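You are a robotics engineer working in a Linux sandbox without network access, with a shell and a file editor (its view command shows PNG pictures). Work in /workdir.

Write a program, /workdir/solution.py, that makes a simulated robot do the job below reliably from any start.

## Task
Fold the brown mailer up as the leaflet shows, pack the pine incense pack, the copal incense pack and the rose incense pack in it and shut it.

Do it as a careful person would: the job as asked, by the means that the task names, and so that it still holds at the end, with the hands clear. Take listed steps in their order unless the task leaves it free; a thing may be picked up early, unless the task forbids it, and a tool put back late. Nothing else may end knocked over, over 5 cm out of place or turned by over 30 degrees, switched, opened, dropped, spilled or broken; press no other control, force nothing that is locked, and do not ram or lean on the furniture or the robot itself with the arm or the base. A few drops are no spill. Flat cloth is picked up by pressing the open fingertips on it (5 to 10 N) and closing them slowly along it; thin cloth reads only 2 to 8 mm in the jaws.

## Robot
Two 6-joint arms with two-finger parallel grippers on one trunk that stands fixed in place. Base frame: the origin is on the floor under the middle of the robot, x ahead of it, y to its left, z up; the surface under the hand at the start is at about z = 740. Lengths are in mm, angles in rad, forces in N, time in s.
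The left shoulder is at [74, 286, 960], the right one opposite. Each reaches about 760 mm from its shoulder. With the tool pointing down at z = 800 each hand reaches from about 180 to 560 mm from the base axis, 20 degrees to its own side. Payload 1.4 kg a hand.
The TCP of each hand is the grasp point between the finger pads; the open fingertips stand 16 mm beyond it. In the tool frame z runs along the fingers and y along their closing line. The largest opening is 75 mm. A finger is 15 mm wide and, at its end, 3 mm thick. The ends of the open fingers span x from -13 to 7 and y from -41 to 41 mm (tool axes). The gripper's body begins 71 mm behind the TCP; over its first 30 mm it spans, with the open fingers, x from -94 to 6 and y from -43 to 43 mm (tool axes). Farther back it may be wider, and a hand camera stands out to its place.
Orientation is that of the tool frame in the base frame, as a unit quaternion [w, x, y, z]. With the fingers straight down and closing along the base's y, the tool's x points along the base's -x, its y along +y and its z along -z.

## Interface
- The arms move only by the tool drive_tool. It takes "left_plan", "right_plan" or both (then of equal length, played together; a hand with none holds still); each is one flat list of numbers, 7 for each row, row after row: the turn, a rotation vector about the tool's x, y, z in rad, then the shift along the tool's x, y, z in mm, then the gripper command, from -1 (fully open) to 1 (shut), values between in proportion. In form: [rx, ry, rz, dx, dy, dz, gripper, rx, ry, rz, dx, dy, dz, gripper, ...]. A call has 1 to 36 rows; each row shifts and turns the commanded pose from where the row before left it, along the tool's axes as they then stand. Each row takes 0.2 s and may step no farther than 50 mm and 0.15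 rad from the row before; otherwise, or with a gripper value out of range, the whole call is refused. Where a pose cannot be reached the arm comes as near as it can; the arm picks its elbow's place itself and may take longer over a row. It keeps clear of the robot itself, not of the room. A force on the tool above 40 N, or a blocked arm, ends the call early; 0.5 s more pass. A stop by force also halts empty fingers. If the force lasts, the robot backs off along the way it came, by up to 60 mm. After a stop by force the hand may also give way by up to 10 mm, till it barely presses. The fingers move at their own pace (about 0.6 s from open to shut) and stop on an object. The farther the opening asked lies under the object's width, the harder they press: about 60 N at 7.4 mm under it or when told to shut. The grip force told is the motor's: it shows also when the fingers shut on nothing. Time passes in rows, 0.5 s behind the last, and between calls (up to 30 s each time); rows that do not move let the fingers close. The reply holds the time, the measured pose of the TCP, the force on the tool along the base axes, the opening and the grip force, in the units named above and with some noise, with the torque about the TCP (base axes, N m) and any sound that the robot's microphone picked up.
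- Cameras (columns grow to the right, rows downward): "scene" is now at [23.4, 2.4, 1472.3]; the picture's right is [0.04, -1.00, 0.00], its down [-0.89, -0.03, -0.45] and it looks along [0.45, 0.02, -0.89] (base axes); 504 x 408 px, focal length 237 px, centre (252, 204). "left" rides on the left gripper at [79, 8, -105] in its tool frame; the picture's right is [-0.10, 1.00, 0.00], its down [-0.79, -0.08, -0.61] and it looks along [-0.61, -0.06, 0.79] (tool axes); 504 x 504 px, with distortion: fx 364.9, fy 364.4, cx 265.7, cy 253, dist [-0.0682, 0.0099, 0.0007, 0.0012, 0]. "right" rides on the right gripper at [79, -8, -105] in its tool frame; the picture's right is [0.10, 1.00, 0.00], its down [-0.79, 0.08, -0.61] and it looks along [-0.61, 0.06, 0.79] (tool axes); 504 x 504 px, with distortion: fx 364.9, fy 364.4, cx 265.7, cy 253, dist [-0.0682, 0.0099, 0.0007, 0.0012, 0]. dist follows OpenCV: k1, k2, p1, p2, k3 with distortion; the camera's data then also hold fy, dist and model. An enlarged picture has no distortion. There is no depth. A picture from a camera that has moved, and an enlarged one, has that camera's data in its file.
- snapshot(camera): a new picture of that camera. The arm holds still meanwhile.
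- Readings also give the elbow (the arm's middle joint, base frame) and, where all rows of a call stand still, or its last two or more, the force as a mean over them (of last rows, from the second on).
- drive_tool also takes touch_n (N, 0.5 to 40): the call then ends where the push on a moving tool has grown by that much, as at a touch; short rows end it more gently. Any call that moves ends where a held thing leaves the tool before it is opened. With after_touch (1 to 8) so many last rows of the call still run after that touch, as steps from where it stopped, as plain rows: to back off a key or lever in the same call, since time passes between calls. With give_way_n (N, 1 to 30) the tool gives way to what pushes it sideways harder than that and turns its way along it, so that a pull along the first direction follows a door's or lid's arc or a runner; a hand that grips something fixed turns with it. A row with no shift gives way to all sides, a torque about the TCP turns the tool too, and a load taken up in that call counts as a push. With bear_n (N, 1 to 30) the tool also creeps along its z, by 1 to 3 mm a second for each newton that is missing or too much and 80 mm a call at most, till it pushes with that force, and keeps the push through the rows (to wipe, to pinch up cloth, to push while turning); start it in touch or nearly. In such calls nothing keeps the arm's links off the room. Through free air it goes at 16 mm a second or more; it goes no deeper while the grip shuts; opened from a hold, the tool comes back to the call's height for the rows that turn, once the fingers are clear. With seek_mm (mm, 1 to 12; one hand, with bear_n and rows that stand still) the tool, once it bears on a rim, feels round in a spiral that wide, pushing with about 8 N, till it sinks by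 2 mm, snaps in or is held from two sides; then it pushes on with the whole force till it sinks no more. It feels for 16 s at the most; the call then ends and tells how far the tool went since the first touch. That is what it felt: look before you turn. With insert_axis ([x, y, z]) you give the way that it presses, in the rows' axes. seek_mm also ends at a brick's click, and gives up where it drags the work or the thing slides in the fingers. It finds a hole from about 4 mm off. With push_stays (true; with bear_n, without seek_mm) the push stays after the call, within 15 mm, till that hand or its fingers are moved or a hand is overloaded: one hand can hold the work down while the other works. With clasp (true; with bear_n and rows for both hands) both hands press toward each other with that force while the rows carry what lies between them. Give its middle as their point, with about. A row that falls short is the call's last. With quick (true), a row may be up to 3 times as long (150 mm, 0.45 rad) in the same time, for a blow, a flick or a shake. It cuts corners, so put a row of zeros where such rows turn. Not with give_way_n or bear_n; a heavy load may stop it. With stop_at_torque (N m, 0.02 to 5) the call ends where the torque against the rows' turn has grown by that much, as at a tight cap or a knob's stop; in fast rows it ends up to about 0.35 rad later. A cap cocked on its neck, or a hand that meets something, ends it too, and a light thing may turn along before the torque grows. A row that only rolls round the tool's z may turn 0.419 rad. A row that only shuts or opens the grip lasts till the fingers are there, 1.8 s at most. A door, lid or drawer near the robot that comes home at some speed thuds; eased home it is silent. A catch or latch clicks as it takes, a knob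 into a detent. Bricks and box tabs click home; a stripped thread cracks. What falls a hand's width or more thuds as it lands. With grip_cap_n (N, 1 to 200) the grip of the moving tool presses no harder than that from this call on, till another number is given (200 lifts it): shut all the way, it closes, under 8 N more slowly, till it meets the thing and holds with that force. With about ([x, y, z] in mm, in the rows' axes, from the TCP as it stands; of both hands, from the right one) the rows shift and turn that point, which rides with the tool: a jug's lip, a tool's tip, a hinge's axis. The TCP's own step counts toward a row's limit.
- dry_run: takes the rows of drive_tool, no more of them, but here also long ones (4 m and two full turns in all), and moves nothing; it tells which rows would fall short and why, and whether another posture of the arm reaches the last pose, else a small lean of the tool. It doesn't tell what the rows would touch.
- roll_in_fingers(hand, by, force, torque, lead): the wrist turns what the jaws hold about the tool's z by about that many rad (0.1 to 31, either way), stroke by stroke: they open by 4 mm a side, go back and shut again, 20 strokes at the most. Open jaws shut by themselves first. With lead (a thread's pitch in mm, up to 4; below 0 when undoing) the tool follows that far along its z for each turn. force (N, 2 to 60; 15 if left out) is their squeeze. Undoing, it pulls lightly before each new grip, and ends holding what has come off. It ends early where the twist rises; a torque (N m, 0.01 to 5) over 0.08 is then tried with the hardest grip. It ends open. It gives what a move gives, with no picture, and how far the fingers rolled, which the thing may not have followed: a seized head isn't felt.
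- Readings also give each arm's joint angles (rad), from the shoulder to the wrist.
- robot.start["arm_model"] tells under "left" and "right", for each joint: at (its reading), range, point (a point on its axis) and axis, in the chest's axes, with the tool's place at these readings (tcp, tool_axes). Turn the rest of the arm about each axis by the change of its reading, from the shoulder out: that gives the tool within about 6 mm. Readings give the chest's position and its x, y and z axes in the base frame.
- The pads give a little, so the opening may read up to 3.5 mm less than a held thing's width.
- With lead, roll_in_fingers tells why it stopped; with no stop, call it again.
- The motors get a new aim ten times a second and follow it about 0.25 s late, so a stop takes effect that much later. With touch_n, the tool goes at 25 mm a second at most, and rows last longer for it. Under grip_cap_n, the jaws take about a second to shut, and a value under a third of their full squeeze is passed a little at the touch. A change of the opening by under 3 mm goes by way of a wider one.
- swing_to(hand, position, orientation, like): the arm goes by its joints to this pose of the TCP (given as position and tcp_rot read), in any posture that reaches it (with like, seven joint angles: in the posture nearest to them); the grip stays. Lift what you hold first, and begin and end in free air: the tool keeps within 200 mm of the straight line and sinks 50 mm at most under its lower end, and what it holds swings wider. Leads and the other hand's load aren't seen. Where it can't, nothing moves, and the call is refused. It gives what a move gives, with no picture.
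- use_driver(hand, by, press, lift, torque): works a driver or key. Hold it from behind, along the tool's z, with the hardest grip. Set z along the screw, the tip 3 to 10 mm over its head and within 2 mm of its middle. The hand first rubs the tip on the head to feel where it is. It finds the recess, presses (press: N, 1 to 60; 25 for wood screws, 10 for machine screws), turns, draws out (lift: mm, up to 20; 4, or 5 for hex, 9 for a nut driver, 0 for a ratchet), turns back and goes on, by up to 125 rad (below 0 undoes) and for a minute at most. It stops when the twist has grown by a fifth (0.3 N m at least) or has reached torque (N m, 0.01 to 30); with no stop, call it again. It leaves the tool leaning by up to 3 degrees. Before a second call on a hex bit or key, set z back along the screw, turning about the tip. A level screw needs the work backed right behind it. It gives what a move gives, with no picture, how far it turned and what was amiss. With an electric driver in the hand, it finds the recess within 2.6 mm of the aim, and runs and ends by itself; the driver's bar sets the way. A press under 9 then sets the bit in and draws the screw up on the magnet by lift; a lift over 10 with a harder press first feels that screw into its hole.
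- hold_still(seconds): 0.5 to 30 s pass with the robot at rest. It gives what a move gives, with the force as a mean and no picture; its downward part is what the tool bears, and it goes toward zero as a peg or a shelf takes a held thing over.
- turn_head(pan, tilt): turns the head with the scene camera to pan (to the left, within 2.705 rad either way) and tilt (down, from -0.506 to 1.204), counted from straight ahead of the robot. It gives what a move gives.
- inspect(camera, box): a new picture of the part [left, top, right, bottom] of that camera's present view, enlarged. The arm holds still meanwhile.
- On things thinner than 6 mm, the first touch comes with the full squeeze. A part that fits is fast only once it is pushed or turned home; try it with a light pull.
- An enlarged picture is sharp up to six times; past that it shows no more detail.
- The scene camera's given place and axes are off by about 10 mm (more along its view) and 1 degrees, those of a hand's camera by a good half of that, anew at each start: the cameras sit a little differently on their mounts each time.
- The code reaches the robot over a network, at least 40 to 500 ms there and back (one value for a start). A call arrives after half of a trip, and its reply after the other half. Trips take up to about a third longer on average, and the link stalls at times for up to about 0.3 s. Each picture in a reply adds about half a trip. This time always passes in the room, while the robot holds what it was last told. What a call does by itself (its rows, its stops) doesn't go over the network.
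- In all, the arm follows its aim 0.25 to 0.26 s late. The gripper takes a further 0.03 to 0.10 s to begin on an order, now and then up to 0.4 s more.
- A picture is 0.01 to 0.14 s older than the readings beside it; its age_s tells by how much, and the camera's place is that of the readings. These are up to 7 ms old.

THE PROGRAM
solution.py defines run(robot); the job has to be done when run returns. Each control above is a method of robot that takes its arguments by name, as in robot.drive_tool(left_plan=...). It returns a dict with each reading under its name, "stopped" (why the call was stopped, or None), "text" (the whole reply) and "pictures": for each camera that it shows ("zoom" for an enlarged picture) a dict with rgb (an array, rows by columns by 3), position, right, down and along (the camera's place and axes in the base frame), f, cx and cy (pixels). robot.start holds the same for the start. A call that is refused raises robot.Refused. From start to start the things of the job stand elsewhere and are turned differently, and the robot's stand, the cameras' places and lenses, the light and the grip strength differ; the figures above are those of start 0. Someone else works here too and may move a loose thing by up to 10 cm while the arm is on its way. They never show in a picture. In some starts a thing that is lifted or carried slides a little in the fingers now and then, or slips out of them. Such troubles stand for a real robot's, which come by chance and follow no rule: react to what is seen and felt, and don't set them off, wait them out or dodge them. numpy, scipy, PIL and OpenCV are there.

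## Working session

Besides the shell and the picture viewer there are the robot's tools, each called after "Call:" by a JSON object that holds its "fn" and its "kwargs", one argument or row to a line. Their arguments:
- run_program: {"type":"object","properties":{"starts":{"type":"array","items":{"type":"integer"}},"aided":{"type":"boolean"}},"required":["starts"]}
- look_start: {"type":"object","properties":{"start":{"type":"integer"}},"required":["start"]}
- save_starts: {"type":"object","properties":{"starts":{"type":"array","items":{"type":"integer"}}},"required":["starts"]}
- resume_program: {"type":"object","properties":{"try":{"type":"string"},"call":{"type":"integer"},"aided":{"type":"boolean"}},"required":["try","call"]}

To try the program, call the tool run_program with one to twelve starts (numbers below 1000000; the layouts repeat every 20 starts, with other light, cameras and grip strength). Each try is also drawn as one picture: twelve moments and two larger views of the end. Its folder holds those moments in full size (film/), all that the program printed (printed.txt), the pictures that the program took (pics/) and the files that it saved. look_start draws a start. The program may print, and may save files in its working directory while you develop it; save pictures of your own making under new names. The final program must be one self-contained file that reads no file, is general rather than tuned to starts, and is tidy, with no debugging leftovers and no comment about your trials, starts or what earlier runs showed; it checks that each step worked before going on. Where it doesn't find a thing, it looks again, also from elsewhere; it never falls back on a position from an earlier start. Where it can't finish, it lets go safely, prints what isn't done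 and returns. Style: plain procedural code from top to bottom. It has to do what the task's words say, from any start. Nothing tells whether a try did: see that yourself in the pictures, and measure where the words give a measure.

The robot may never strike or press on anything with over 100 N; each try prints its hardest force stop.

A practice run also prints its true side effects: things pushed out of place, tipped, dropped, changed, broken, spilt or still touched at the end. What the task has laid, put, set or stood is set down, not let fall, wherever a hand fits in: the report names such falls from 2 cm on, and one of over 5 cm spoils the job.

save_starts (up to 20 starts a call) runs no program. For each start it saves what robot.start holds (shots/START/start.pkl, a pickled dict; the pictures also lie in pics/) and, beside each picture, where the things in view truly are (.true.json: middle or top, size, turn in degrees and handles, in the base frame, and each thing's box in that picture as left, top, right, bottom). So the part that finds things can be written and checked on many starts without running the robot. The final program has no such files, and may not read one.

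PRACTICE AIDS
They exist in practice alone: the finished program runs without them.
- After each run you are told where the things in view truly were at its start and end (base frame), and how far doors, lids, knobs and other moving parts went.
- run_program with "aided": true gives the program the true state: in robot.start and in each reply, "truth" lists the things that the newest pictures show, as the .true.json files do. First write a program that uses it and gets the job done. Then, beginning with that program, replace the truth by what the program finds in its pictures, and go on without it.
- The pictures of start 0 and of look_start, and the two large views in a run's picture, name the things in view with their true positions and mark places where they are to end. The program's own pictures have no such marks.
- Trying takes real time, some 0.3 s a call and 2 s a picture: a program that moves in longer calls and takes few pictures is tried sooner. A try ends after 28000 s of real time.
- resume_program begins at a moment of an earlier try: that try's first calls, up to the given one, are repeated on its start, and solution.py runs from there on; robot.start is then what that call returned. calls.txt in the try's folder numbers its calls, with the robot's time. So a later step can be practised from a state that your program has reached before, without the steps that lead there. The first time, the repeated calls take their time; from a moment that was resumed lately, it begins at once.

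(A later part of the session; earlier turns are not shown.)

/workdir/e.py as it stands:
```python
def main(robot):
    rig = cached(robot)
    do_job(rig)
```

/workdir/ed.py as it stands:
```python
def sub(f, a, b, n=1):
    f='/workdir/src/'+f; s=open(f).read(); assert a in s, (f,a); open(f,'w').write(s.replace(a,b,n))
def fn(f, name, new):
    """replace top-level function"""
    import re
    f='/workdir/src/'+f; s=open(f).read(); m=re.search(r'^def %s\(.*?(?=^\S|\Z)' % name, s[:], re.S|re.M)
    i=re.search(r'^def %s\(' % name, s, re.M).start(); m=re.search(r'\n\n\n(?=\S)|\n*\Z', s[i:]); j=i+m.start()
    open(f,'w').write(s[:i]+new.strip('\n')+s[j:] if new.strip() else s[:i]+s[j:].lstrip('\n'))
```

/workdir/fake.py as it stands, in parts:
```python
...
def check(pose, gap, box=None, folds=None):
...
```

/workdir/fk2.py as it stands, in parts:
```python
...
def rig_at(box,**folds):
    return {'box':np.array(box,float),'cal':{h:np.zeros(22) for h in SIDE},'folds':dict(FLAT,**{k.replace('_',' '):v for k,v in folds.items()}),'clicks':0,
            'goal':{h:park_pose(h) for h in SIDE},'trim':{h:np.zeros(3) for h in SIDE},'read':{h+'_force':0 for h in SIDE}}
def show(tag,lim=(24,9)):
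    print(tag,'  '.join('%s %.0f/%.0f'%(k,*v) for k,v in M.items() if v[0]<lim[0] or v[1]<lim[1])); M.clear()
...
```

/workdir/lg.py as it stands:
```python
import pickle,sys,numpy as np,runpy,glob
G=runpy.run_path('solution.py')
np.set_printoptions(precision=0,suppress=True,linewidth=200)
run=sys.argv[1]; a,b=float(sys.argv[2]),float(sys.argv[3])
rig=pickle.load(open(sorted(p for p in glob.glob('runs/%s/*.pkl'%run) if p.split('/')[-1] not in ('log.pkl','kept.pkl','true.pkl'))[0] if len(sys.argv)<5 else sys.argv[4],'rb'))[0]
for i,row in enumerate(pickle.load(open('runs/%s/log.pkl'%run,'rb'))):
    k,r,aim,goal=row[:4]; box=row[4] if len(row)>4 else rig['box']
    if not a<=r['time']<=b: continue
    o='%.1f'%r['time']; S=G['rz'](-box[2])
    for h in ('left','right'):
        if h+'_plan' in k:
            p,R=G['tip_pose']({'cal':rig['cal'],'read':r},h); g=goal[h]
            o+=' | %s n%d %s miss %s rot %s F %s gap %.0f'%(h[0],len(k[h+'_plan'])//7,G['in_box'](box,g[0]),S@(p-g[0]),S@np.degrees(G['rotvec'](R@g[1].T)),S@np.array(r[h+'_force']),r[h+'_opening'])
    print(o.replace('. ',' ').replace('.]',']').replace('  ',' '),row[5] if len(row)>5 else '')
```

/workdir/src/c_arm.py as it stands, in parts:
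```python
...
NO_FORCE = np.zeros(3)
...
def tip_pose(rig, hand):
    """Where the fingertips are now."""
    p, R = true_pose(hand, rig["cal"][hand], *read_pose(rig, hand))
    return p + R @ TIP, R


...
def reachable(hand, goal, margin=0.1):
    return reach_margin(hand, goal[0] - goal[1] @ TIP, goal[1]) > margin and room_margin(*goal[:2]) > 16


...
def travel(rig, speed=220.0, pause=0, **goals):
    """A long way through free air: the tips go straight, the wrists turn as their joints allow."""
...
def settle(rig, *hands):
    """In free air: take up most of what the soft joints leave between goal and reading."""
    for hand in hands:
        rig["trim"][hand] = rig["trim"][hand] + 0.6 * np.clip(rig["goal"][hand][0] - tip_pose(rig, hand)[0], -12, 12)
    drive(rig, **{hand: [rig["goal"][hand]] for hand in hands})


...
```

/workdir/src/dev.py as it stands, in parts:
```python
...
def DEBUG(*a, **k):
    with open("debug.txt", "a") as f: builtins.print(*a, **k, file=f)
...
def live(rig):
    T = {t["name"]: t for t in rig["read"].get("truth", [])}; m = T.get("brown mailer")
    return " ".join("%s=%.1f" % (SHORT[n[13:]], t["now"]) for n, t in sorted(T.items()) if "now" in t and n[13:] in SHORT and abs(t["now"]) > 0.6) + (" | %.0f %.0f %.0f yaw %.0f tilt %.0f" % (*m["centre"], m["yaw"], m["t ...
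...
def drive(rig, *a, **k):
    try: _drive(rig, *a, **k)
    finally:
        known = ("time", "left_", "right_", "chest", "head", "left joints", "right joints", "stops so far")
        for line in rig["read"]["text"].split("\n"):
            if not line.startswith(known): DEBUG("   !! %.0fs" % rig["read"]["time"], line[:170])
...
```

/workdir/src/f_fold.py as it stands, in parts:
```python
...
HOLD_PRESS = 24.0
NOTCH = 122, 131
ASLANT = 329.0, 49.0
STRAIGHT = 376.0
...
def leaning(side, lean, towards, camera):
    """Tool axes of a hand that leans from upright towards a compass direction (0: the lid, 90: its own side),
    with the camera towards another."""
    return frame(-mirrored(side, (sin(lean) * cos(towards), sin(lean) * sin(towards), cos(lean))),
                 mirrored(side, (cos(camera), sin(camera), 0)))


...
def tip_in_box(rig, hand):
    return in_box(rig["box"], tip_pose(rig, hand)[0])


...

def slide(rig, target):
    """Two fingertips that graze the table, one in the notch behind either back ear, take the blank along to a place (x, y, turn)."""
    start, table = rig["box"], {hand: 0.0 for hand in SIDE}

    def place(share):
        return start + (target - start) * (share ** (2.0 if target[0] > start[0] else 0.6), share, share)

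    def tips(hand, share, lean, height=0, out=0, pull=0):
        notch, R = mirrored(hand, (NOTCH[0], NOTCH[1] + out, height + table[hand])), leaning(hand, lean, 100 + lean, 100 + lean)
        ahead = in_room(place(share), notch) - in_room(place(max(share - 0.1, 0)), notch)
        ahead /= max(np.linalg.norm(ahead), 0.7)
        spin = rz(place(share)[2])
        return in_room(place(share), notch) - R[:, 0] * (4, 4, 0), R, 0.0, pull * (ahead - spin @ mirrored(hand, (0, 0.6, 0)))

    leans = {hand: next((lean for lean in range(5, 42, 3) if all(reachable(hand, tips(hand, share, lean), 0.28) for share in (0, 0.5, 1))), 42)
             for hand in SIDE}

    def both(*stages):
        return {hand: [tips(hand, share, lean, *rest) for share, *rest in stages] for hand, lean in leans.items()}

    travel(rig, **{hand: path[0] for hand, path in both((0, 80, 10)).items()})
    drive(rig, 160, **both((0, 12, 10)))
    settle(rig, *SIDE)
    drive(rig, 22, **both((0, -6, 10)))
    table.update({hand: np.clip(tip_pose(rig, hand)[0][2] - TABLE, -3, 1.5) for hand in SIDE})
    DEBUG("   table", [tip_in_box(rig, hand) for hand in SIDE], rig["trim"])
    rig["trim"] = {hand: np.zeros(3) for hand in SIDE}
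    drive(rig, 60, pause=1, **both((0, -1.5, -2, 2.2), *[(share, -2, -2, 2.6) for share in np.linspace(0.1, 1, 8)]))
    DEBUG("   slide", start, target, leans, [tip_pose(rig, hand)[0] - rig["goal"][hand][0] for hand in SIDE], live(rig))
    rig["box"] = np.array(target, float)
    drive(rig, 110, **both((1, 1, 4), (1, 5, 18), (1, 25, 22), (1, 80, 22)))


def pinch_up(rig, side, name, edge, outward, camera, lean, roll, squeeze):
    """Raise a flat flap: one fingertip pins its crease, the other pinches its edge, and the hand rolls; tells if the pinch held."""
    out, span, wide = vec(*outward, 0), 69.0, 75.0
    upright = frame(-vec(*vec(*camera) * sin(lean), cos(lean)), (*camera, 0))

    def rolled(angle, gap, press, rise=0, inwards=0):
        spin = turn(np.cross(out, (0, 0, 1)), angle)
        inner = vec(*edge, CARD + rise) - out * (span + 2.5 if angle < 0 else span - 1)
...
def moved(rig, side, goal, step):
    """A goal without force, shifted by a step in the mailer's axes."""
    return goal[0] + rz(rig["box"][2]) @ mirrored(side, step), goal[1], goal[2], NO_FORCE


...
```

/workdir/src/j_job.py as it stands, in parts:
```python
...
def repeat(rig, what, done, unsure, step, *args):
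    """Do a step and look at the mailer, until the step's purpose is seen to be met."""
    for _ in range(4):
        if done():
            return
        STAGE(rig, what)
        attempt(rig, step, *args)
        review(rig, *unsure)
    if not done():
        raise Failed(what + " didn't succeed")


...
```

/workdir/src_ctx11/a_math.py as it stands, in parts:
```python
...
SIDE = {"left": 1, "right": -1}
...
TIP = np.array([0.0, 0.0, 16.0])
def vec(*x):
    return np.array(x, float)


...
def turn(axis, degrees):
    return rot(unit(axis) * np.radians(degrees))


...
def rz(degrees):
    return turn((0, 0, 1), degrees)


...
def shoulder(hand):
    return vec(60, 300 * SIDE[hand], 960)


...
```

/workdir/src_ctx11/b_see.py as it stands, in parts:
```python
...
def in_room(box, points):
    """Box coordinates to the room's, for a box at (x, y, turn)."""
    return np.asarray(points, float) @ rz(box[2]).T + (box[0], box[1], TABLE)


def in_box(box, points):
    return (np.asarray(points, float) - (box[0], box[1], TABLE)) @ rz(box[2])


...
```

Call:
{"fn": "run_program", "kwargs": {
  "starts": [3,1,12,17,5,7],
  "aided": true
}}

```text
start 3: the program ran to its end; ended at 114 s after 58 calls; force stops 0; side effects: none; picture: runs/070_start3/film.png
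truly, at the start (base frame, mm): brown mailer middle [362.0, -10.0, 741.0], turned -93.0 degrees; pine incense pack middle [450.0, 313.0, 748.0], turned -72.0 degrees; brown mailer inside top [366.0, -10.0, 743.0], turned -93.0 degrees; copal incense pack middle [530.0, -226.0, 748.0], turned -79.0 degrees; rose incense pack middle [392.0, -311.0, 748.0], turned -89.0 degrees; brown mailer right inner wall middle [352.0, -236.0, 741.0], turned to -0.0 degrees (shut 90.0, open 0.0); brown mailer right wall top middle [353.0, -198.0, 741.0], turned to -0.0 degrees (shut 90.0, open 0.0); brown mailer right outer wall middle [355.0, -159.0, 741.0], turned to -0.0 degrees (shut 90.0, open 0.0); brown mailer right back ear middle [437.0, -145.0, 741.0], turned to 0.0 degrees (shut 90.0, open 0.0); brown mailer right front ear middle [275.0, -137.0, 741.0], turned to -0.0 degrees (shut 90.0, open 0.0); brown mailer right lid wing middle [519.0, -145.0, 741.0], turned to 0.0 degrees (shut 90.0, open 0.0); mould wall middle [377.0, -455.0, 763.0], turned -90.0 degrees; blue t-shirt middle [489.0, 640.0, 742.0], its own corners (two of the hem, then the upper outer ends) [[229.0, 822.0, 742.0], [229.0, 458.0, 743.0], [616.0, 365.0, 743.0], [616.0, 915.0, 743.0]], the middle of its top edge [713.0, 640.0, 742.0], 100% lying open; mould wall middle [346.0, -455.0, 763.0], turned -90.0 degrees; mould wall middle [408.0, -455.0, 763.0], turned -90.0 degrees; mould wall middle [315.0, -455.0, 763.0], turned -90.0 degrees
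truly, at the end (base frame, mm): brown mailer middle [305.0, -28.0, 742.0], turned -64.0 degrees; pine incense pack middle [273.0, 394.0, 748.0], turned -61.0 degrees; brown mailer inside top [309.0, -26.0, 743.0], turned -64.0 degrees; copal incense pack middle [609.0, -259.0, 748.0], turned -73.0 degrees; rose incense pack middle [392.0, -311.0, 748.0], turned -89.0 degrees; mould wall middle [315.0, -455.0, 763.0], turned -90.0 degrees; mould wall middle [346.0, -455.0, 763.0], turned -90.0 degrees; mould wall middle [377.0, -455.0, 763.0], turned -90.0 degrees; mould wall middle [408.0, -455.0, 763.0], turned -90.0 degrees; brown mailer right inner wall middle [405.0, -231.0, 742.0], turned to 0.0 degrees (shut 90.0, open 0.0); rammer middle [446.0, -455.0, 771.0], turned -90.0 degrees; parts rack middle [420.0, -455.0, 749.0], turned -90.0 degrees; brown mailer right wall top middle [388.0, -197.0, 742.0], turned to 0.0 degrees (shut 90.0, open 0.0); brown mailer right front ear middle [290.0, -181.0, 742.0], turned to 0.0 degrees (shut 90.0, open 0.0); brown mailer right outer wall middle [371.0, -162.0, 742.0], turned to 0.0 degrees (shut 90.0, open 0.0); rammer middle [486.0, -455.0, 771.0], turned -90.0 degrees
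truly, parts that move: brown mailer right inner wall turns from 90 (shut) to 0 (open) degrees: -0 at the start, -0 to -0 on the way, 0 at the end; brown mailer right wall top turns from 90 (shut) to 0 (open) degrees: -0 at the start, -0 to -0 on the way, 0 at the end; brown mailer right outer wall turns from 90 (shut) to 0 (open) degrees: -0 at the start, -0 to -0 on the way, 0 at the end; brown mailer right back ear turns from 90 (shut) to 0 (open) degrees: 0 at the start, 0 to 0.1 on the way, 0.1 at the end; brown mailer right front ear turns from 90 (shut) to 0 (open) degrees: -0 at the start, -0 to -0 on the way, 0 at the end; brown mailer right lid wing turns from 90 (shut) to 0 (open) degrees: 0 at the start, 0 to 0 on the way, 0 at the end; brown mailer left inner wall turns from 90 (shut) to 0 (open) degrees: -0 at the start, -0 to 0.1 on the way, 0.1 at the end; brown mailer left wall top turns from 90 (shut) to 0 (open) degrees: -0 at the start, -0.1 to -0 on the way, -0.1 at the end
EXC Failed("sliding the blank into reach didn't succeed") [('sliding the blank into reach', 95.9)] ['do_job:1856', 'fold_tray:1791', 'repeat:1724']

start 1: the program ran to its end; ended at 152 s after 77 calls; force stops 1, the hardest at 40 N; side effects: none; picture: runs/070_start1/film.png
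truly, at the start (base frame, mm): brown mailer middle [293.0, 69.0, 741.0], turned -98.0 degrees; pine incense pack middle [364.0, 391.0, 748.0], turned -75.0 degrees; brown mailer inside top [297.0, 69.0, 743.0], turned -98.0 degrees; copal incense pack middle [475.0, -159.0, 748.0], turned -84.0 degrees; rose incense pack middle [424.0, -254.0, 748.0], turned 80.0 degrees; brown mailer right back ear middle [355.0, -72.0, 741.0], turned to 0.0 degrees (shut 90.0, open 0.0); brown mailer right outer wall middle [272.0, -78.0, 741.0], turned to -0.0 degrees (shut 90.0, open 0.0); brown mailer right wall top middle [266.0, -116.0, 741.0], turned to -0.0 degrees (shut 90.0, open 0.0); brown mailer left outer wall middle [315.0, 217.0, 741.0], turned to -0.0 degrees (shut 90.0, open 0.0); brown mailer right inner wall middle [261.0, -154.0, 741.0], turned to -0.0 degrees (shut 90.0, open 0.0); brown mailer left back ear middle [393.0, 187.0, 741.0], turned to 0.0 degrees (shut 90.0, open 0.0); brown mailer back wall middle [376.0, 58.0, 741.0], turned to -0.0 degrees (shut 90.0, open 0.0); brown mailer left front ear middle [232.0, 211.0, 741.0], turned to -0.0 degrees (shut 90.0, open 0.0); brown mailer right lid wing middle [437.0, -81.0, 741.0], turned to 0.0 degrees (shut 90.0, open 0.0); brown mailer front wall middle [211.0, 81.0, 741.0], turned to -0.0 degrees (shut 90.0, open 0.0); brown mailer left wall top middle [320.0, 255.0, 741.0], turned to -0.0 degrees (shut 90.0, open 0.0)
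truly, at the end (base frame, mm): brown mailer middle [262.0, 61.0, 742.0], turned -72.0 degrees; pine incense pack middle [300.0, 457.0, 748.0], turned -76.0 degrees; brown mailer inside top [266.0, 62.0, 743.0], turned -72.0 degrees; copal incense pack middle [520.0, -173.0, 748.0], turned -60.0 degrees; rose incense pack middle [559.0, -223.0, 748.0], turned 119.0 degrees; mould wall middle [327.0, -405.0, 763.0], turned -90.0 degrees; mould wall middle [358.0, -405.0, 763.0], turned -90.0 degrees; mould wall middle [296.0, -405.0, 763.0], turned -90.0 degrees; rammer middle [396.0, -405.0, 771.0], turned -90.0 degrees; mould wall middle [265.0, -405.0, 763.0], turned -90.0 degrees; parts rack middle [370.0, -405.0, 749.0], turned -90.0 degrees; rammer middle [436.0, -405.0, 771.0], turned -90.0 degrees; rammer middle [476.0, -405.0, 771.0], turned -90.0 degrees; brown mailer right inner wall middle [331.0, -154.0, 742.0], turned to -0.0 degrees (shut 90.0, open 0.0); brown mailer left lid wing middle [379.0, 232.0, 742.0], turned to -0.0 degrees (shut 90.0, open 0.0); brown mailer left back ear middle [300.0, 210.0, 742.0], turned to 0.0 degrees (shut 90.0, open 0.0)
truly, parts that move: brown mailer right back ear turns from 90 (shut) to 0 (open) degrees: 0 at the start, 0 to 1 on the way, 1 at the end; brown mailer right outer wall turns from 90 (shut) to 0 (open) degrees: -0 at the start, -0 to 0.1 on the way, 0 at the end; brown mailer right wall top turns from 90 (shut) to 0 (open) degrees: -0 at the start, -0 to -0 on the way, -0 at the end; brown mailer left outer wall turns from 90 (shut) to 0 (open) degrees: -0 at the start, -0 to -0 on the way, 0 at the end; brown mailer right inner wall turns from 90 (shut) to 0 (open) degrees: -0 at the start, -0 to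 -0 on the way, -0 at the end; brown mailer left back ear turns from 90 (shut) to 0 (open) degrees: 0 at the start, 0 to 0 on the way, 0 at the end; brown mailer back wall turns from 90 (shut) to 0 (open) degrees: -0 at the start, -0 to -0 on the way, -0 at the end; brown mailer left front ear turns from 90 (shut) to 0 (open) degrees: -0 at the start, -0 to -0 on the way, 0 at the end
EXC Failed("sliding the blank into reach didn't succeed") [('sliding the blank into reach', 133.2)] ['do_job:1856', 'fold_tray:1791', 'repeat:1724']

start 12: the program ran to its end; ended at 138 s after 74 calls; force stops 0; side effects: none; picture: runs/070_start12/film.png
truly, at the start (base frame, mm): brown mailer middle [238.0, -99.0, 741.0], turned -86.0 degrees; pine incense pack middle [351.0, 266.0, 748.0], turned -86.0 degrees; brown mailer inside top [242.0, -99.0, 743.0], turned -86.0 degrees; copal incense pack middle [463.0, -284.0, 748.0], turned -71.0 degrees; rose incense pack middle [450.0, -368.0, 748.0], turned -91.0 degrees; brown mailer left back ear middle [309.0, 38.0, 741.0], turned to 0.0 degrees (shut 90.0, open 0.0); brown mailer left outer wall middle [227.0, 50.0, 741.0], turned to -0.0 degrees (shut 90.0, open 0.0); brown mailer left wall top middle [224.0, 88.0, 741.0], turned to -0.0 degrees (shut 90.0, open 0.0); brown mailer left inner wall middle [221.0, 126.0, 741.0], turned to -0.0 degrees (shut 90.0, open 0.0); brown mailer left lid wing middle [391.0, 41.0, 741.0], turned to 0.0 degrees (shut 90.0, open 0.0); brown mailer back wall middle [321.0, -93.0, 741.0], turned to -0.0 degrees (shut 90.0, open 0.0); brown mailer lid middle [402.0, -87.0, 741.0], turned to -0.0 degrees (shut 90.0, open 0.0); brown mailer front wall middle [155.0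, -105.0, 741.0], turned to -0.0 degrees (shut 90.0, open 0.0); brown mailer right inner wall middle [255.0, -324.0, 741.0], turned to -0.0 degrees (shut 90.0, open 0.0); brown mailer right wall top middle [252.0, -286.0, 741.0], turned to -0.0 degrees (shut 90.0, open 0.0); brown mailer right back ear middle [329.0, -223.0, 741.0], turned to 0.0 degrees (shut 90.0, open 0.0)
truly, at the end (base frame, mm): brown mailer middle [249.0, -69.0, 742.0], turned -66.0 degrees; pine incense pack middle [234.0, 295.0, 748.0], turned -61.0 degrees; brown mailer inside top [253.0, -67.0, 743.0], turned -66.0 degrees; copal incense pack middle [509.0, -308.0, 748.0], turned -60.0 degrees; rose incense pack middle [539.0, -371.0, 748.0], turned -75.0 degrees; brown mailer right inner wall middle [342.0, -274.0, 742.0], turned to 0.0 degrees (shut 90.0, open 0.0); brown mailer right wall top middle [327.0, -240.0, 742.0], turned to 0.0 degrees (shut 90.0, open 0.0); brown mailer right outer wall middle [311.0, -204.0, 742.0], turned to 0.0 degrees (shut 90.0, open 0.0); mould wall middle [327.0, -555.0, 763.0], turned -90.0 degrees; mould wall middle [296.0, -555.0, 763.0], turned -90.0 degrees; mould wall middle [358.0, -555.0, 763.0], turned -90.0 degrees; brown mailer right front ear middle [229.0, -221.0, 742.0], turned to 0.0 degrees (shut 90.0, open 0.0); mould wall middle [265.0, -555.0, 763.0], turned -90.0 degrees; rammer middle [396.0, -555.0, 771.0], turned -90.0 degrees; parts rack middle [370.0, -555.0, 749.0], turned -90.0 degrees; rammer middle [436.0, -555.0, 771.0], turned -90.0 degrees
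truly, parts that move: brown mailer left back ear turns from 90 (shut) to 0 (open) degrees: 0 at the start, 0 to 0.1 on the way, 0 at the end; brown mailer left outer wall turns from 90 (shut) to 0 (open) degrees: -0 at the start, -0 to -0 on the way, -0 at the end; brown mailer left wall top turns from 90 (shut) to 0 (open) degrees: -0 at the start, -0 to -0 on the way, 0 at the end; brown mailer left inner wall turns from 90 (shut) to 0 (open) degrees: -0 at the start, -0 to -0 on the way, 0 at the end; brown mailer left lid wing turns from 90 (shut) to 0 (open) degrees: 0 at the start, 0 to 0.1 on the way, -0 at the end; brown mailer back wall turns from 90 (shut) to 0 (open) degrees: -0 at the start, -0 to -0 on the way, -0 at the end; brown mailer lid turns from 90 (shut) to 0 (open) degrees: -0 at the start, -0 to 0.1 on the way, 0 at the end; brown mailer front wall turns from 90 (shut) to 0 (open) degrees: -0 at the start, -0 to -0 on the way, -0 at the end
EXC Failed("sliding the blank into reach didn't succeed") [('sliding the blank into reach', 118.8)] ['do_job:1856', 'fold_tray:1791', 'repeat:1724']

start 17: the program ran to its end; ended at 124 s after 62 calls; force stops 0; side effects: none; picture: runs/070_start17/film.png
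truly, at the start (base frame, mm): brown mailer middle [315.0, -191.0, 741.0], turned -76.0 degrees; pine incense pack middle [414.0, 185.0, 748.0], turned -110.0 degrees; brown mailer inside top [318.0, -190.0, 743.0], turned -76.0 degrees; copal incense pack middle [526.0, -356.0, 748.0], turned -90.0 degrees; rose incense pack middle [563.0, -463.0, 748.0], turned 71.0 degrees; brown mailer left inner wall middle [260.0, 28.0, 741.0], turned to -0.0 degrees (shut 90.0, open 0.0); brown mailer left wall top middle [269.0, -9.0, 741.0], turned to -0.0 degrees (shut 90.0, open 0.0); brown mailer left outer wall middle [278.0, -46.0, 741.0], turned to -0.0 degrees (shut 90.0, open 0.0); brown mailer left back ear middle [362.0, -44.0, 741.0], turned to 0.0 degrees (shut 90.0, open 0.0); brown mailer left front ear middle [204.0, -84.0, 741.0], turned to -0.0 degrees (shut 90.0, open 0.0); brown mailer left lid wing middle [442.0, -27.0, 741.0], turned to 0.0 degrees (shut 90.0, open 0.0); brown mailer right front ear middle [267.0, -337.0, 741.0], turned to -0.0 degrees (shut 90.0, open 0.0); brown mailer right outer wall middle [351.0, -335.0, 741.0], turned to -0.0 degrees (shut 90.0, open 0.0); brown mailer right wall top middle [360.0, -373.0, 741.0], turned to -0.0 degrees (shut 90.0, open 0.0); brown mailer right inner wall middle [369.0, -410.0, 741.0], turned to -0.0 degrees (shut 90.0, open 0.0); brown mailer back wall middle [395.0, -171.0, 741.0], turned to -0.0 degrees (shut 90.0, open 0.0)
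truly, at the end (base frame, mm): brown mailer middle [343.0, -83.0, 742.0], turned -43.0 degrees; pine incense pack middle [255.0, 264.0, 748.0], turned -90.0 degrees; brown mailer inside top [346.0, -80.0, 743.0], turned -43.0 degrees; copal incense pack middle [582.0, -368.0, 748.0], turned -59.0 degrees; rose incense pack middle [563.0, -463.0, 748.0], turned 71.0 degrees; brown mailer right front ear middle [383.0, -232.0, 742.0], turned to 0.0 degrees (shut 90.0, open 0.0); brown mailer left lid wing middle [360.0, 124.0, 742.0], turned to 0.1 degrees (shut 90.0, open 0.0); brown mailer right wall top middle [481.0, -211.0, 742.0], turned to 0.0 degrees (shut 90.0, open 0.0); brown mailer right inner wall middle [508.0, -237.0, 742.0], turned to 0.0 degrees (shut 90.0, open 0.0); mould wall middle [346.0, -605.0, 763.0], turned -90.0 degrees; brown mailer right outer wall middle [452.0, -184.0, 742.0], turned to 0.0 degrees (shut 90.0, open 0.0); mould wall middle [315.0, -605.0, 763.0], turned -90.0 degrees; mould wall middle [377.0, -605.0, 763.0], turned -90.0 degrees; blue t-shirt middle [489.0, 490.0, 742.0], its own corners (two of the hem, then the upper outer ends) [[229.0, 672.0, 742.0], [229.0, 308.0, 743.0], [616.0, 215.0, 743.0], [616.0, 765.0, 743.0]], the middle of its top edge [713.0, 490.0, 742.0], 100% lying open; mould wall middle [408.0, -605.0, 763.0], turned -90.0 degrees; brown mailer front wall middle [287.0, -144.0, 742.0], turned to 0.0 degrees (shut 90.0, open 0.0)
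truly, parts that move: brown mailer left inner wall turns from 90 (shut) to 0 (open) degrees: -0 at the start, -0 to -0 on the way, 0 at the end; brown mailer left wall top turns from 90 (shut) to 0 (open) degrees: -0 at the start, -0 to -0 on the way, 0 at the end; brown mailer left outer wall turns from 90 (shut) to 0 (open) degrees: -0 at the start, -0 to -0 on the way, -0 at the end; brown mailer left back ear turns from 90 (shut) to 0 (open) degrees: 0 at the start, 0 to 0 on the way, 0 at the end; brown mailer left front ear turns from 90 (shut) to 0 (open) degrees: -0 at the start, -0 to -0 on the way, -0 at the end; brown mailer left lid wing turns from 90 (shut) to 0 (open) degrees: 0 at the start, 0 to 0.1 on the way, 0.1 at the end; brown mailer right front ear turns from 90 (shut) to 0 (open) degrees: -0 at the start, -0 to -0 on the way, 0 at the end; brown mailer right outer wall turns from 90 (shut) to 0 (open) degrees: -0 at the start, -0 to -0 on the way, 0 at the end
EXC Failed("sliding the blank into reach didn't succeed") [('sliding the blank into reach', 105.4)] ['do_job:1856', 'fold_tray:1791', 'repeat:1724']

start 5: the program ran to its end; ended at 128 s after 75 calls; force stops 1, the hardest at 40 N; side effects: none; picture: runs/070_start5/film.png
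truly, at the start (base frame, mm): brown mailer middle [337.0, 71.0, 741.0], turned -64.0 degrees; pine incense pack middle [410.0, 349.0, 748.0], turned -62.0 degrees; brown mailer inside top [340.0, 72.0, 743.0], turned -64.0 degrees; copal incense pack middle [548.0, -174.0, 748.0], turned -74.0 degrees; rose incense pack middle [443.0, -265.0, 748.0], turned -85.0 degrees; brown mailer left back ear middle [353.0, 224.0, 741.0], turned to 0.0 degrees (shut 90.0, open 0.0); brown mailer right front ear middle [320.0, -83.0, 741.0], turned to -0.0 degrees (shut 90.0, open 0.0); brown mailer left outer wall middle [272.0, 205.0, 741.0], turned to -0.0 degrees (shut 90.0, open 0.0); brown mailer left wall top middle [255.0, 240.0, 741.0], turned to -0.0 degrees (shut 90.0, open 0.0); brown mailer right outer wall middle [401.0, -64.0, 741.0], turned to -0.0 degrees (shut 90.0, open 0.0); brown mailer left lid wing middle [428.0, 257.0, 741.0], turned to 0.0 degrees (shut 90.0, open 0.0); brown mailer right wall top middle [418.0, -99.0, 741.0], turned to -0.0 degrees (shut 90.0, open 0.0); brown mailer back wall middle [412.0, 107.0, 741.0], turned to -0.0 degrees (shut 90.0, open 0.0); brown mailer right inner wall middle [435.0, -133.0, 741.0], turned to -0.0 degrees (shut 90.0, open 0.0); brown mailer left inner wall middle [239.0, 274.0, 741.0], turned to -0.0 degrees (shut 90.0, open 0.0); brown mailer left front ear middle [207.0, 153.0, 741.0], turned to -0.0 degrees (shut 90.0, open 0.0)
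truly, at the end (base frame, mm): brown mailer middle [312.0, 21.0, 742.0], turned -48.0 degrees; pine incense pack middle [291.0, 407.0, 748.0], turned -75.0 degrees; brown mailer inside top [315.0, 24.0, 743.0], turned -48.0 degrees; copal incense pack middle [547.0, -187.0, 748.0], turned -59.0 degrees; rose incense pack middle [513.0, -282.0, 748.0], turned -61.0 degrees; mould wall middle [346.0, -455.0, 763.0], turned -90.0 degrees; mould wall middle [315.0, -455.0, 763.0], turned -90.0 degrees; mould wall middle [377.0, -455.0, 763.0], turned -90.0 degrees; mould wall middle [408.0, -455.0, 763.0], turned -90.0 degrees; rammer middle [446.0, -455.0, 771.0], turned -90.0 degrees; brown mailer left lid wing middle [348.0, 225.0, 742.0], turned to 0.1 degrees (shut 90.0, open 0.0); parts rack middle [420.0, -455.0, 749.0], turned -90.0 degrees; rammer middle [486.0, -455.0, 771.0], turned -90.0 degrees; brown mailer left back ear middle [285.0, 173.0, 742.0], turned to 0.0 degrees (shut 90.0, open 0.0); brown mailer right front ear middle [338.0, -131.0, 742.0], turned to 0.0 degrees (shut 90.0, open 0.0); rammer middle [526.0, -455.0, 771.0], turned -90.0 degrees
truly, parts that move: brown mailer left back ear turns from 90 (shut) to 0 (open) degrees: 0 at the start, 0 to 0.1 on the way, 0 at the end; brown mailer right front ear turns from 90 (shut) to 0 (open) degrees: -0 at the start, -0 to -0 on the way, 0 at the end; brown mailer left outer wall turns from 90 (shut) to 0 (open) degrees: -0 at the start, -0 to -0 on the way, 0 at the end; brown mailer left wall top turns from 90 (shut) to 0 (open) degrees: -0 at the start, -0 to -0 on the way, 0 at the end; brown mailer right outer wall turns from 90 (shut) to 0 (open) degrees: -0 at the start, -0 to -0 on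 the way, 0 at the end; brown mailer left lid wing turns from 90 (shut) to 0 (open) degrees: 0 at the start, 0 to 0.1 on the way, 0.1 at the end; brown mailer right wall top turns from 90 (shut) to 0 (open) degrees: -0 at the start, -0 to -0 on the way, 0 at the end; brown mailer back wall turns from 90 (shut) to 0 (open) degrees: -0 at the start, -0 to -0 on the way, 0 at the end
EXC Failed("sliding the blank into reach didn't succeed") [('sliding the blank into reach', 110.8)] ['do_job:1856', 'fold_tray:1791', 'repeat:1724']

start 7: the program ran to its end; ended at 96 s after 50 calls; force stops 0; side effects: none; picture: runs/070_start7/film.png
truly, at the start (base frame, mm): brown mailer middle [365.0, 4.0, 741.0], turned -93.0 degrees; pine incense pack middle [396.0, 336.0, 748.0], turned -79.0 degrees; brown mailer inside top [369.0, 4.0, 743.0], turned -93.0 degrees; copal incense pack middle [611.0, -210.0, 748.0], turned -64.0 degrees; rose incense pack middle [531.0, -310.0, 748.0], turned 91.0 degrees; mould wall middle [315.0, -455.0, 763.0], turned -90.0 degrees; mould wall middle [346.0, -455.0, 763.0], turned -90.0 degrees; brown mailer left front ear middle [290.0, 138.0, 741.0], turned to -0.0 degrees (shut 90.0, open 0.0); mould wall middle [377.0, -455.0, 763.0], turned -90.0 degrees; brown mailer front wall middle [282.0, 8.0, 741.0], turned to 0.0 degrees (shut 90.0, open 0.0); mould wall middle [408.0, -455.0, 763.0], turned -90.0 degrees; brown mailer left outer wall middle [372.0, 153.0, 741.0], turned to -0.0 degrees (shut 90.0, open 0.0); brown mailer left wall top middle [374.0, 192.0, 741.0], turned to -0.0 degrees (shut 90.0, open 0.0); rammer middle [446.0, -455.0, 771.0], turned -90.0 degrees; parts rack middle [420.0,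 -455.0, 749.0], turned -90.0 degrees; brown mailer left inner wall middle [375.0, 230.0, 741.0], turned to -0.0 degrees (shut 90.0, open 0.0)
truly, at the end (base frame, mm): brown mailer middle [298.0, 14.0, 742.0], turned -59.0 degrees; pine incense pack middle [257.0, 392.0, 748.0], turned -60.0 degrees; brown mailer inside top [301.0, 16.0, 743.0], turned -59.0 degrees; copal incense pack middle [611.0, -210.0, 748.0], turned -64.0 degrees; rose incense pack middle [531.0, -310.0, 748.0], turned 91.0 degrees; mould wall middle [346.0, -455.0, 763.0], turned -90.0 degrees; mould wall middle [315.0, -455.0, 763.0], turned -90.0 degrees; mould wall middle [377.0, -455.0, 763.0], turned -90.0 degrees; mould wall middle [408.0, -455.0, 763.0], turned -90.0 degrees; rammer middle [446.0, -455.0, 771.0], turned -90.0 degrees; parts rack middle [420.0, -455.0, 749.0], turned -90.0 degrees; brown mailer left lid wing middle [371.0, 208.0, 742.0], turned to 0.1 degrees (shut 90.0, open 0.0); rammer middle [486.0, -455.0, 771.0], turned -90.0 degrees; brown mailer right inner wall middle [414.0, -179.0, 742.0], turned to -0.0 degrees (shut 90.0, open 0.0); brown mailer left back ear middle [300.0, 168.0, 742.0], turned to -0.0 degrees (shut 90.0, open 0.0); brown mailer right wall top middle [395.0, -146.0, 742.0], turned to 0.0 degrees (shut 90.0, open 0.0)
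truly, parts that move: brown mailer left front ear turns from 90 (shut) to 0 (open) degrees: -0 at the start, -0 to -0 on the way, 0 at the end; brown mailer front wall turns from 90 (shut) to 0 (open) degrees: 0 at the start, 0 to 0 on the way, 0 at the end; brown mailer left outer wall turns from 90 (shut) to 0 (open) degrees: -0 at the start, -0 to -0 on the way, -0 at the end; brown mailer left wall top turns from 90 (shut) to 0 (open) degrees: -0 at the start, -0.1 to -0 on the way, -0.1 at the end; brown mailer left inner wall turns from 90 (shut) to 0 (open) degrees: -0 at the start, -0 to 0.1 on the way, 0.1 at the end; brown mailer right inner wall turns from 90 (shut) to 0 (open) degrees: -0 at the start, -0 to -0 on the way, -0 at the end; brown mailer left back ear turns from 90 (shut) to 0 (open) degrees: 0 at the start, -0.1 to 0 on the way, -0 at the end; brown mailer left lid wing turns from 90 (shut) to 0 (open) degrees: 0 at the start, 0 to 0.1 on the way, 0.1 at the end
EXC Failed("sliding the blank into reach didn't succeed") [('sliding the blank into reach', 78.6)] ['do_job:1856', 'fold_tray:1791', 'repeat:1724']
```

```bash
cd /workdir; for s in 3 12 17 7; do echo "#### $s"; grep "table\|slide\|!!\|mine" runs/070_start$s/debug.txt | sed 's/array//g; s/  */ /g' | cut -c1-200| head -9; done; python3 lg.py 070_start7 26 42 | cut -c1-250; python3 - <<'E'
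import runpy; G=runpy.run_path('/workdir/solution.py'); print(G['HALF_OUTLINE'].tolist())
E
```

```text
#### 3
 table [([123.6, 137.3, 1.7]), ([ 124. , -137.9, 1.9])] {'left': ([-0.7, -0.4, -1.6]), 'right': ([-1.9, 0.7, -2. ])}
 slide [370.8 -9.4 -2.1] [329. 10. 49.] {'left': 5, 'right': 20} [([10.8, -7. , 2.6]), ([-9.8, 22.6, 5.2])] | 320 -27 741 yaw -75 tilt 0
 true | 314 -28 742 yaw -73 tilt 0 | mine [322.8 -27.5 18. ]
 table [([122.2, 136.4, 1.5]), ([ 126. , -138.6, 1.8])] {'left': ([-0.7, 1.5, -1.4]), 'right': ([-0.5, -0. , -1.9])}
 slide [322.8 -27.5 18. ] [329. 10. 49.] {'left': 5, 'right': 20} [([ 15.3, -10.3, 2.6]), ([-6.4, 22.5, 7.6])] | 310 -31 742 yaw -69 tilt 0
 true | 310 -31 742 yaw -69 tilt 0 | mine [318.7 -30.2 21.2]
 table [([121.5, 136.7, 1.7]), ([ 125.4, -137.9, 1.8])] {'left': ([ 0.1, 0.9, -1.5]), 'right': ([-0.3, -1.6, -2.6])}
 slide [318.7 -30.2 21.2] [329. 10. 49.] {'left': 5, 'right': 20} [([ 16.7, -12. , 2.7]), ([-5.2, 23.4, 6.2])] | 308 -30 742 yaw -66 tilt 0
 true | 308 -30 742 yaw -66 tilt 0 | mine [316.9 -29.5 24.1]
#### 12
 table [([123.9, 136.8, 1.1]), ([ 122.8, -137.8, 2.1])] {'left': ([-0.7, 1.4, -2.2]), 'right': ([-0.4, 0.3, -2.3])}
 slide [238. -97.7 4.9] [329. -40. 49.] {'left': 5, 'right': 14} [([13.6, -1.9, 3.1]), ([ 5.2, 18.6, 7. ])] | 237 -94 742 yaw -80 tilt 0
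 true | 237 -94 742 yaw -80 tilt 0 | mine [236.1 -92.5 10.2]
 table [([122.7, 135.7, 1.5]), ([ 123.6, -137.3, 2.4])] {'left': ([-1.3, 1.5, -3.4]), 'right': ([-0.2, -0.3, -0.3])}
 slide [236.1 -92.5 10.2] [329. -40. 49.] {'left': 5, 'right': 14} [([18.1, -4.4, 5.1]), ([ 5.1, 17.8, 6.9])] | 239 -86 742 yaw -73 tilt 0
 true | 239 -87 742 yaw -73 tilt 0 | mine [245.6 -85.6 16.4]
 table [([121.9, 136.4, 2.9]), ([ 123.7, -137.9, 2.3])] {'left': ([-1.5, 1. , -2. ]), 'right': ([-1.6, -1. , -0.4])}
 slide [245.6 -85.6 16.4] [329. -40. 49.] {'left': 5, 'right': 14} [([19.4, -3.9, 5.1]), ([ 5.3, 18.9, 9.2])] | 245 -76 741 yaw -69 tilt 0
 true | 245 -76 741 yaw -69 tilt 0 | mine [245.6 -75.1 21.4]
#### 17
 table [([122.7, 136.9, 0.7]), ([ 125. , -140.3, 1.8])] {'left': ([-1.5, 0.5, -2.4]), 'right': ([-1.2, 0.8, -1.7])}
 slide [ 302.1 -193.9 13.2] [329. -60. 49.] {'left': 5, 'right': 11} [([ 12. , -13.8, 3.5]), ([-0.8, 20. , 6.3])] | 326 -151 742 yaw -65 tilt 0
 true | 326 -151 742 yaw -65 tilt 0 | mine [ 314.3 -154.4 24.4]
 table [([122.1, 137.5, 0.8]), ([ 124.9, -138.4, 1.6])] {'left': ([-1.2, 1.8, -2.3]), 'right': ([ 0.1, 0.3, -1.9])}
 slide [ 314.3 -154.4 24.4] [329. -60. 49.] {'left': 5, 'right': 11} [([ 10.9, -13.8, 3.5]), ([-2.6, 19.8, 6.5])] | 335 -120 742 yaw -55 tilt 0
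 true | 335 -121 742 yaw -55 tilt 0 | mine [ 323.2 -124.4 34.1]
 table [([120.3, 136.2, 1. ]), ([ 125.9, -139.3, 1.8])] {'left': ([-0. , 0.5, -1.4]), 'right': ([-1. , 0.1, -2.9])}
 slide [ 323.2 -124.4 34.1] [329. -60. 49.] {'left': 5, 'right': 11} [([ 10.8, -13.2, 3.4]), ([-2.9, 18.2, 6.2])] | 338 -100 741 yaw -48 tilt 0
 true | 338 -100 742 yaw -48 tilt 0 | mine [ 326.8 -103.9 41. ]
#### 7
 table [([124. , 138.2, 1.5]), ([ 124.9, -137.4, 2. ])] {'left': ([-1.6, 0.4, -3. ]), 'right': ([-1.8, -0.3, -2.6])}
 slide [359.5 1.5 -3.3] [329. 20. 49.] {'left': 5, 'right': 20} [([16.6, -8.7, 3.1]), ([-8.2, 23.1, 6.9])] | 330 -14 742 yaw -78 tilt 0
 true | 322 -14 742 yaw -74 tilt 0 | mine [316. -15.7 15.2]
 table [([122.8, 136.4, 2. ]), ([ 125.1, -138.2, 1.5])] {'left': ([-0.6, -0.3, -1.7]), 'right': ([-0.3, -1. , -2.8])}
 slide [316. -15.7 15.2] [329. 20. 49.] {'left': 5, 'right': 20} [([ 16.3, -11.4, 3.1]), ([-4. , 23.3, 8.2])] | 317 -15 742 yaw -70 tilt 0
 true | 317 -15 742 yaw -70 tilt 0 | mine [311. -17.5 19.1]
 table [([122.3, 136.7, 1.9]), ([ 126.4, -137.8, 1.3])] {'left': ([-0.1, 0.1, -1.7]), 'right': ([-0.9, -0.5, -2.1])}
 slide [311. -17.5 19.1] [329. 20. 49.] {'left': 5, 'right': 20} [([11.3, -9.5, 3. ]), ([-2.9, 23.6, 9.1])] | 313 -16 742 yaw -68 tilt 0
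 true | 313 -16 742 yaw -68 tilt 0 | mine [307.5 -18.1 21.5]
29.0 | l n12 [123 137 80] miss [2 0 2] rot [ 0 -0 1] F [-9 2 -0] gap 0 | r n12 [ 124 -138  80] miss [-1 -2 2] rot [-0 0 -0] F [-5 -1 0] gap 0  | 365 4 741 yaw -93 tilt 0
30.2 | l n3 [123 137 12] miss [ 3 -1 5] rot [ 0 -1 0] F [-5 1 1] gap 0 | r n3 [ 124 -138  12] miss [3 1 4] rot [-0 -0 -0] F [-3 -2 0] gap 0  | 365 4 741 yaw -93 tilt 0
31.0 | l n1 [123 137 12] miss [0 1 0] rot [ 0 -0 0] F [ 2 -1 2] gap 0 | r n1 [ 124 -138  12] miss [1 0 2] rot [-0 -0 -0] F [4 1 1] gap 0  | 365 4 741 yaw -93 tilt 0
32.6 | l n5 [123 137 -6] miss [1 1 7] rot [ 0 -1 0] F [1 0 3] gap 0 | r n5 [ 124 -138  -6] miss [1 0 8] rot [-0 -0 -0] F [ 1 -1 4] gap 0  | 365 4 741 yaw -93 tilt 0
38.7 | l n27 [-58 188 -1] miss [17 -8 3] rot [-2 -3 -0] F [ 3 -1 2] gap 0 | r n27 [147 38 -0] miss [-10 23  7] rot [3 1 2] F [-6 -5 0] gap 0  | 330 -14 742 yaw -78 tilt 0
40.6 | l n6 [120 150 81] miss [-1 2 -2] rot [ 0 0 -0] F [-0 0 -1] gap 0 | r n6 [ 126 -152  82] miss [0 2 0] rot [ 0 -0 -0] F [-8 2 -0] gap 0  | 322 -14 742 yaw -74 tilt 0
[[-118.5, 11.0], [-118.5, 110.0], [-116.5, 110.0], [-116.0, 128.0], [-101.5, 153.0], [-55.0, 153.0], [-51.5, 149.5], [-49.0, 155.0], [-49.0, 184.4], [-44.8, 184.4], [-42.0, 260.0], [42.0, 260.0], [44.8, 184.4], [49.0, 184.4], [49.0, 155.0], [51.5, 149.5], [55.0, 153.0], [101.5, 153.0], [116.0, 128.0], [116.5, 110.0], [121.5, 110.0], [124.5, 117.0], [132.5, 133.5], [144.5, 149.5], [160.0, 164.0], [182.0, 164.0], [203.5, 102.0], [210.6, 102.0], [210.6, 97.5], [255.0, 97.0], [265.0, 94.3], [272.5, 87.0], [275.5, 77.0], [275.5, 0.0]]
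```

```bash
cd /workdir; python3 - <<'E'
from ed import *
fn('f_fold.py','slide','''
def slide(rig, target):
    """Two fingertips on the table, set in notches of the blank's outline, take it along to a place (x, y, turn).

    The hands lean away from their shoulders as far as they reach, because then the tips neither dig in nor jump."""
    start = rig["box"]

    def place(share):
        return start + (target - start) * (share ** (1.5 if target[0] > start[0] else 0.7), share, share)

    forwards = in_box(start, in_room(target, (0, -158, 0)))[0] > 0
    notches = {"left": vec(123, 134, 0), "right": vec(-55 if forwards else 55, -162, 0)}

    def tip_goal(hand, tilt, share, height=0, press=0, pull=0):
        tip = in_room(place(share), notches[hand] + (0, 0, height))
        ahead = in_room(place(share), notches[hand]) - in_room(place(max(share - 0.1, 0)), notches[hand])
        R = turn(np.cross((0, 0, 1), tip - shoulder(hand)), tilt) @ rz(place(share)[2] / 2) @ leaning(hand, 9, 90, 90)
        return tip, R, 0.0, pull * ahead / max(np.linalg.norm(ahead), 0.7) - (0, 0, press)

    tilts = {hand: next((tilt for tilt in range(24, -40, -3) if all(reachable(hand, tip_goal(hand, tilt, share), 0.25) for share in (0, 0.5, 1))), -40)
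             for hand in SIDE}

    def both(*stages):
        return {hand: [tip_goal(hand, tilt, *stage) for stage in stages] for hand, tilt in tilts.items()}

    travel(rig, **{hand: path[0] for hand, path in both((0, 80)).items()})
    drive(rig, 160, **both((0, 12)))
    settle(rig, *SIDE)
    drive(rig, 24, **both((0, 0, 2.5)))
    DEBUG("   table", [tip_in_box(rig, hand) for hand in SIDE], notches["right"])
    drive(rig, 60, **both(*[(share, 0, 2.8, 2.4) for share in np.linspace(0.05, 1, 8)]))
    for _ in range(3):
        lags = {hand: (rig["goal"][hand][0] - tip_pose(rig, hand)[0]) * (1, 1, 0) for hand in SIDE}
        DEBUG("   slide", start, target, tilts, [tip_pose(rig, hand)[0] - rig["goal"][hand][0] for hand in SIDE], live(rig))
        if max(np.linalg.norm(lag) for lag in lags.values()) < 6:
            break
        drive(rig, 60, **{hand: [(*rig["goal"][hand][:3], rig["goal"][hand][3] + np.clip(0.11 * lag, -2, 2))] for hand, lag in lags.items()})
    rig["box"] = np.array(target, float)
    stood = {hand: (*tip_pose(rig, hand), 0.0, NO_FORCE) for hand in SIDE}
    drive(rig, 110, **{hand: [goal, moved(rig, hand, goal, (0, 6, 12)), moved(rig, hand, goal, (0, 14, 80))] for hand, goal in stood.items()})
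''')
sub('f_fold.py','NOTCH = 122, 131\n','')
E
./mk.sh e.py; python3 tab.py | cut -c1-60 | head -22; python3 - <<'E'
import sys; sys.path.insert(0,'/workdir')
from fk2 import *
import fake
g['DEBUG']=lambda *a: print('   ',a[3],end='') if 'slide' in a[0] else None
for s,y in (((238,-98,5),-40),((365,4,-3),20),((283,72,-8),60),((302,-194,13),-60),((329,66,25),20),((250,-60,-28),-30),((345,-80,56),-80),((345,70,56),70),((310,70,42),70)):
    rig=rig_at(s); slide(rig,vec(329,y,49)); R={h:rig['goal'][h] for h in SIDE}
    c=fake.check({h:(G_[0]-G_[1]@TIP,G_[1]) for h,G_ in R.items()},{h:0 for h in SIDE}); print(c['arms'],end=' '); show(str(s),(30,12))
E
```

```text
 0  brown [307, -18, 741] -89 pine  [286, 317, 748] -98 copa
 1  brown [293, 69, 741] -98 pine  [364, 391, 748] -75 copal
 2  brown [278, -76, 741] -118 pine  [237, 232, 748] -112 co
 3  brown [362, -10, 741] -93 pine  [450, 313, 748] -72 copa
 4  brown [353, -4, 741] -89 pine  [460, 311, 748] -107 copa
 5  brown [337, 71, 741] -64 pine  [410, 349, 748] -62 copal
 6  brown [357, 61, 741] -95 pine  [392, 395, 748] -60 copal
 7  brown [365, 4, 741] -93 pine  [396, 336, 748] -79 copal 
 8  brown [307, 23, 741] -80 pine  [469, 274, 748] -106 copa
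 9  brown [303, -95, 741] -90 pine  [250, 259, 748] -83 copa
10  brown [315, -61, 741] -88 pine  [275, 279, 748] -88 copa
11  brown [309, 12, 741] -75 pine  [444, 289, 748] -70 copal
12  brown [238, -99, 741] -86 pine  [351, 266, 748] -86 copa
13  brown [332, -113, 741] -110 pine  [321, 211, 748] -79 co
14  brown [305, 37, 741] -86 pine  [347, 356, 748] -111 copa
15  brown [265, -24, 741] -95 pine  [282, 323, 748] -89 copa
16  brown [318, -62, 741] -79 pine  [409, 241, 748] -53 copa
17  brown [315, -191, 741] -76 pine  [414, 185, 748] -110 co
18  brown [314, 29, 741] -79 pine  [361, 328, 748] -89 copal
19  brown [312, -91, 741] -89 pine  [390, 238, 748] -112 cop
    {'left': 24, 'right': 21}(np.float64(134.38831593985685), 'j5-rail') (238, -98, 5) slide:l 116/4  slide:r 18/3
    {'left': 9, 'right': 18}(np.float64(178.70374869127028), 'j5-j4') (365, 4, -3) slide:l 87/6  slide:r 103/5
    {'left': 21, 'right': -40}(np.float64(221.75782124323027), 'rail-rail') (283, 72, -8) slide:l 115/6  slide:r -49/-1
    {'left': 9, 'right': -40}(np.float64(190.48424616613016), 'j5-rail') (302, -194, 13) slide:l 86/7  slide:r -17/-9
    {'left': 24, 'right': 18}(np.float64(150.43677289980798), 'j5-j5') (329, 66, 25) slide:r 134/5
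    {'left': 9, 'right': -40}(np.float64(201.91670086164922), 'j5-rail') (250, -60, -28) slide:l 87/6  slide:r -110/-111
    {'left': 24, 'right': 6}(np.float64(71.44216352248239), 'j5-rail') (345, -80, 56) slide:r 158/4
    {'left': 24, 'right': -9}(np.float64(119.10494271239301), 'j5-rail') (345, 70, 56) slide:r 148/8
    {'left': 24, 'right': 15}(np.float64(159.98955373178362), 'j5-j5') (310, 70, 42) slide:r 141/5
```

```bash
cd /workdir && python3 - <<'E'
from ed import *
sub('f_fold.py','''    forwards = in_box(start, in_room(target, (0, -158, 0)))[0] > 0
    notches = {"left": vec(123, 134, 0), "right": vec(-55 if forwards else 55, -162, 0)}

    def tip_goal(hand, tilt, share, height=0, press=0, pull=0):
''','''    def tip_goal(hand, tilt, share, height=0, press=0, pull=0):
''')
sub('f_fold.py','''    start = rig["box"]

    def place''','''    start = rig["box"]
    forwards = in_box(start, in_room(target, (0, -158, 0)))[0] > 0
    notches = {"left": vec(123, 134, 0), "right": vec(-55 if forwards else 55, -162, 0)}
    if in_room(start, notches["right"])[0] < 215:
        notches["right"], target = vec(123, -134, 0), (start + target) / 2

    def place''')
sub('f_fold.py','''    tilts = {hand: next((tilt for tilt in range(24, -40, -3) if all(reachable(hand, tip_goal(hand, tilt, share), 0.25) for share in (0, 0.5, 1))), -40)
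             for hand in SIDE}
''','''    tilts = {hand: [next((tilt for tilt in range(24, -40, -3) if reachable(hand, tip_goal(hand, tilt, share), 0.28)), 24)
                    for share in (0, 0.5, 1)] for hand in SIDE}
''')
sub('f_fold.py','''[tip_goal(hand, tilt, *stage) for stage in stages]''','''[tip_goal(hand, np.interp(stage[0], (0, 0.5, 1), tilt), *stage) for stage in stages]''')
sub('j_job.py','for _ in range(4):\n        if done','for _ in range(5):\n        if done')
E
./mk.sh e.py; python3 - <<'E'
import sys; sys.path.insert(0,'/workdir')
from fk2 import *
import fake
g['DEBUG']=lambda *a: print('   ',a[3],end='') if 'slide' in a[0] else None
for s,y in (((238,-98,5),-40),((280,-70,27),-40),((365,4,-3),20),((283,72,-8),60),((302,-194,13),-60),((329,66,25),20),((268,-76,-28),-30),((290,-50,10),-30),((345,-80,56),-80),((345,70,56),70),((310,70,42),70)):
    rig=rig_at(s); slide(rig,vec(329,y,49)); R={h:rig['goal'][h] for h in SIDE}
    c=fake.check({h:(G_[0]-G_[1]@TIP,G_[1]) for h,G_ in R.items()},{h:0 for h in SIDE}); print(' %.0f'%c['arms'][0],end=' '); show(str(s),(30,4))
E
```

```text
    {'left': [24, 24, 24], 'right': [24, 21, 15]} 53 (238, -98, 5) slide:l 140/4  slide:r 141/4
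    {'left': [24, 24, 24], 'right': [24, 24, 21]} 134 (280, -70, 27) slide:r 114/3
    {'left': [9, 24, 24], 'right': [24, 24, 18]} 150 (365, 4, -3) 
    {'left': [21, 24, 24], 'right': [21, 12, 3]} 98 (283, 72, -8) 
    {'left': [9, 24, 24], 'right': [24, 9, 21]} 131 (302, -194, 13) slide:r 101/4
    {'left': [24, 24, 24], 'right': [24, 21, 18]} 150 (329, 66, 25) 
    {'left': [3, 15, 21], 'right': [24, 24, 18]} 78 (268, -76, -28) 
    {'left': [24, 24, 24], 'right': [24, 24, 21]} 136 (290, -50, 10) slide:l 117/4  slide:r 85/3
    {'left': [24, 24, 24], 'right': [6, 9, 9]} 72 (345, -80, 56) slide:r 158/4
    {'left': [24, 24, 24], 'right': [-9, -6, -3]} 116 (345, 70, 56) 
    {'left': [24, 24, 24], 'right': [21, 18, 15]} 160 (310, 70, 42) 
```

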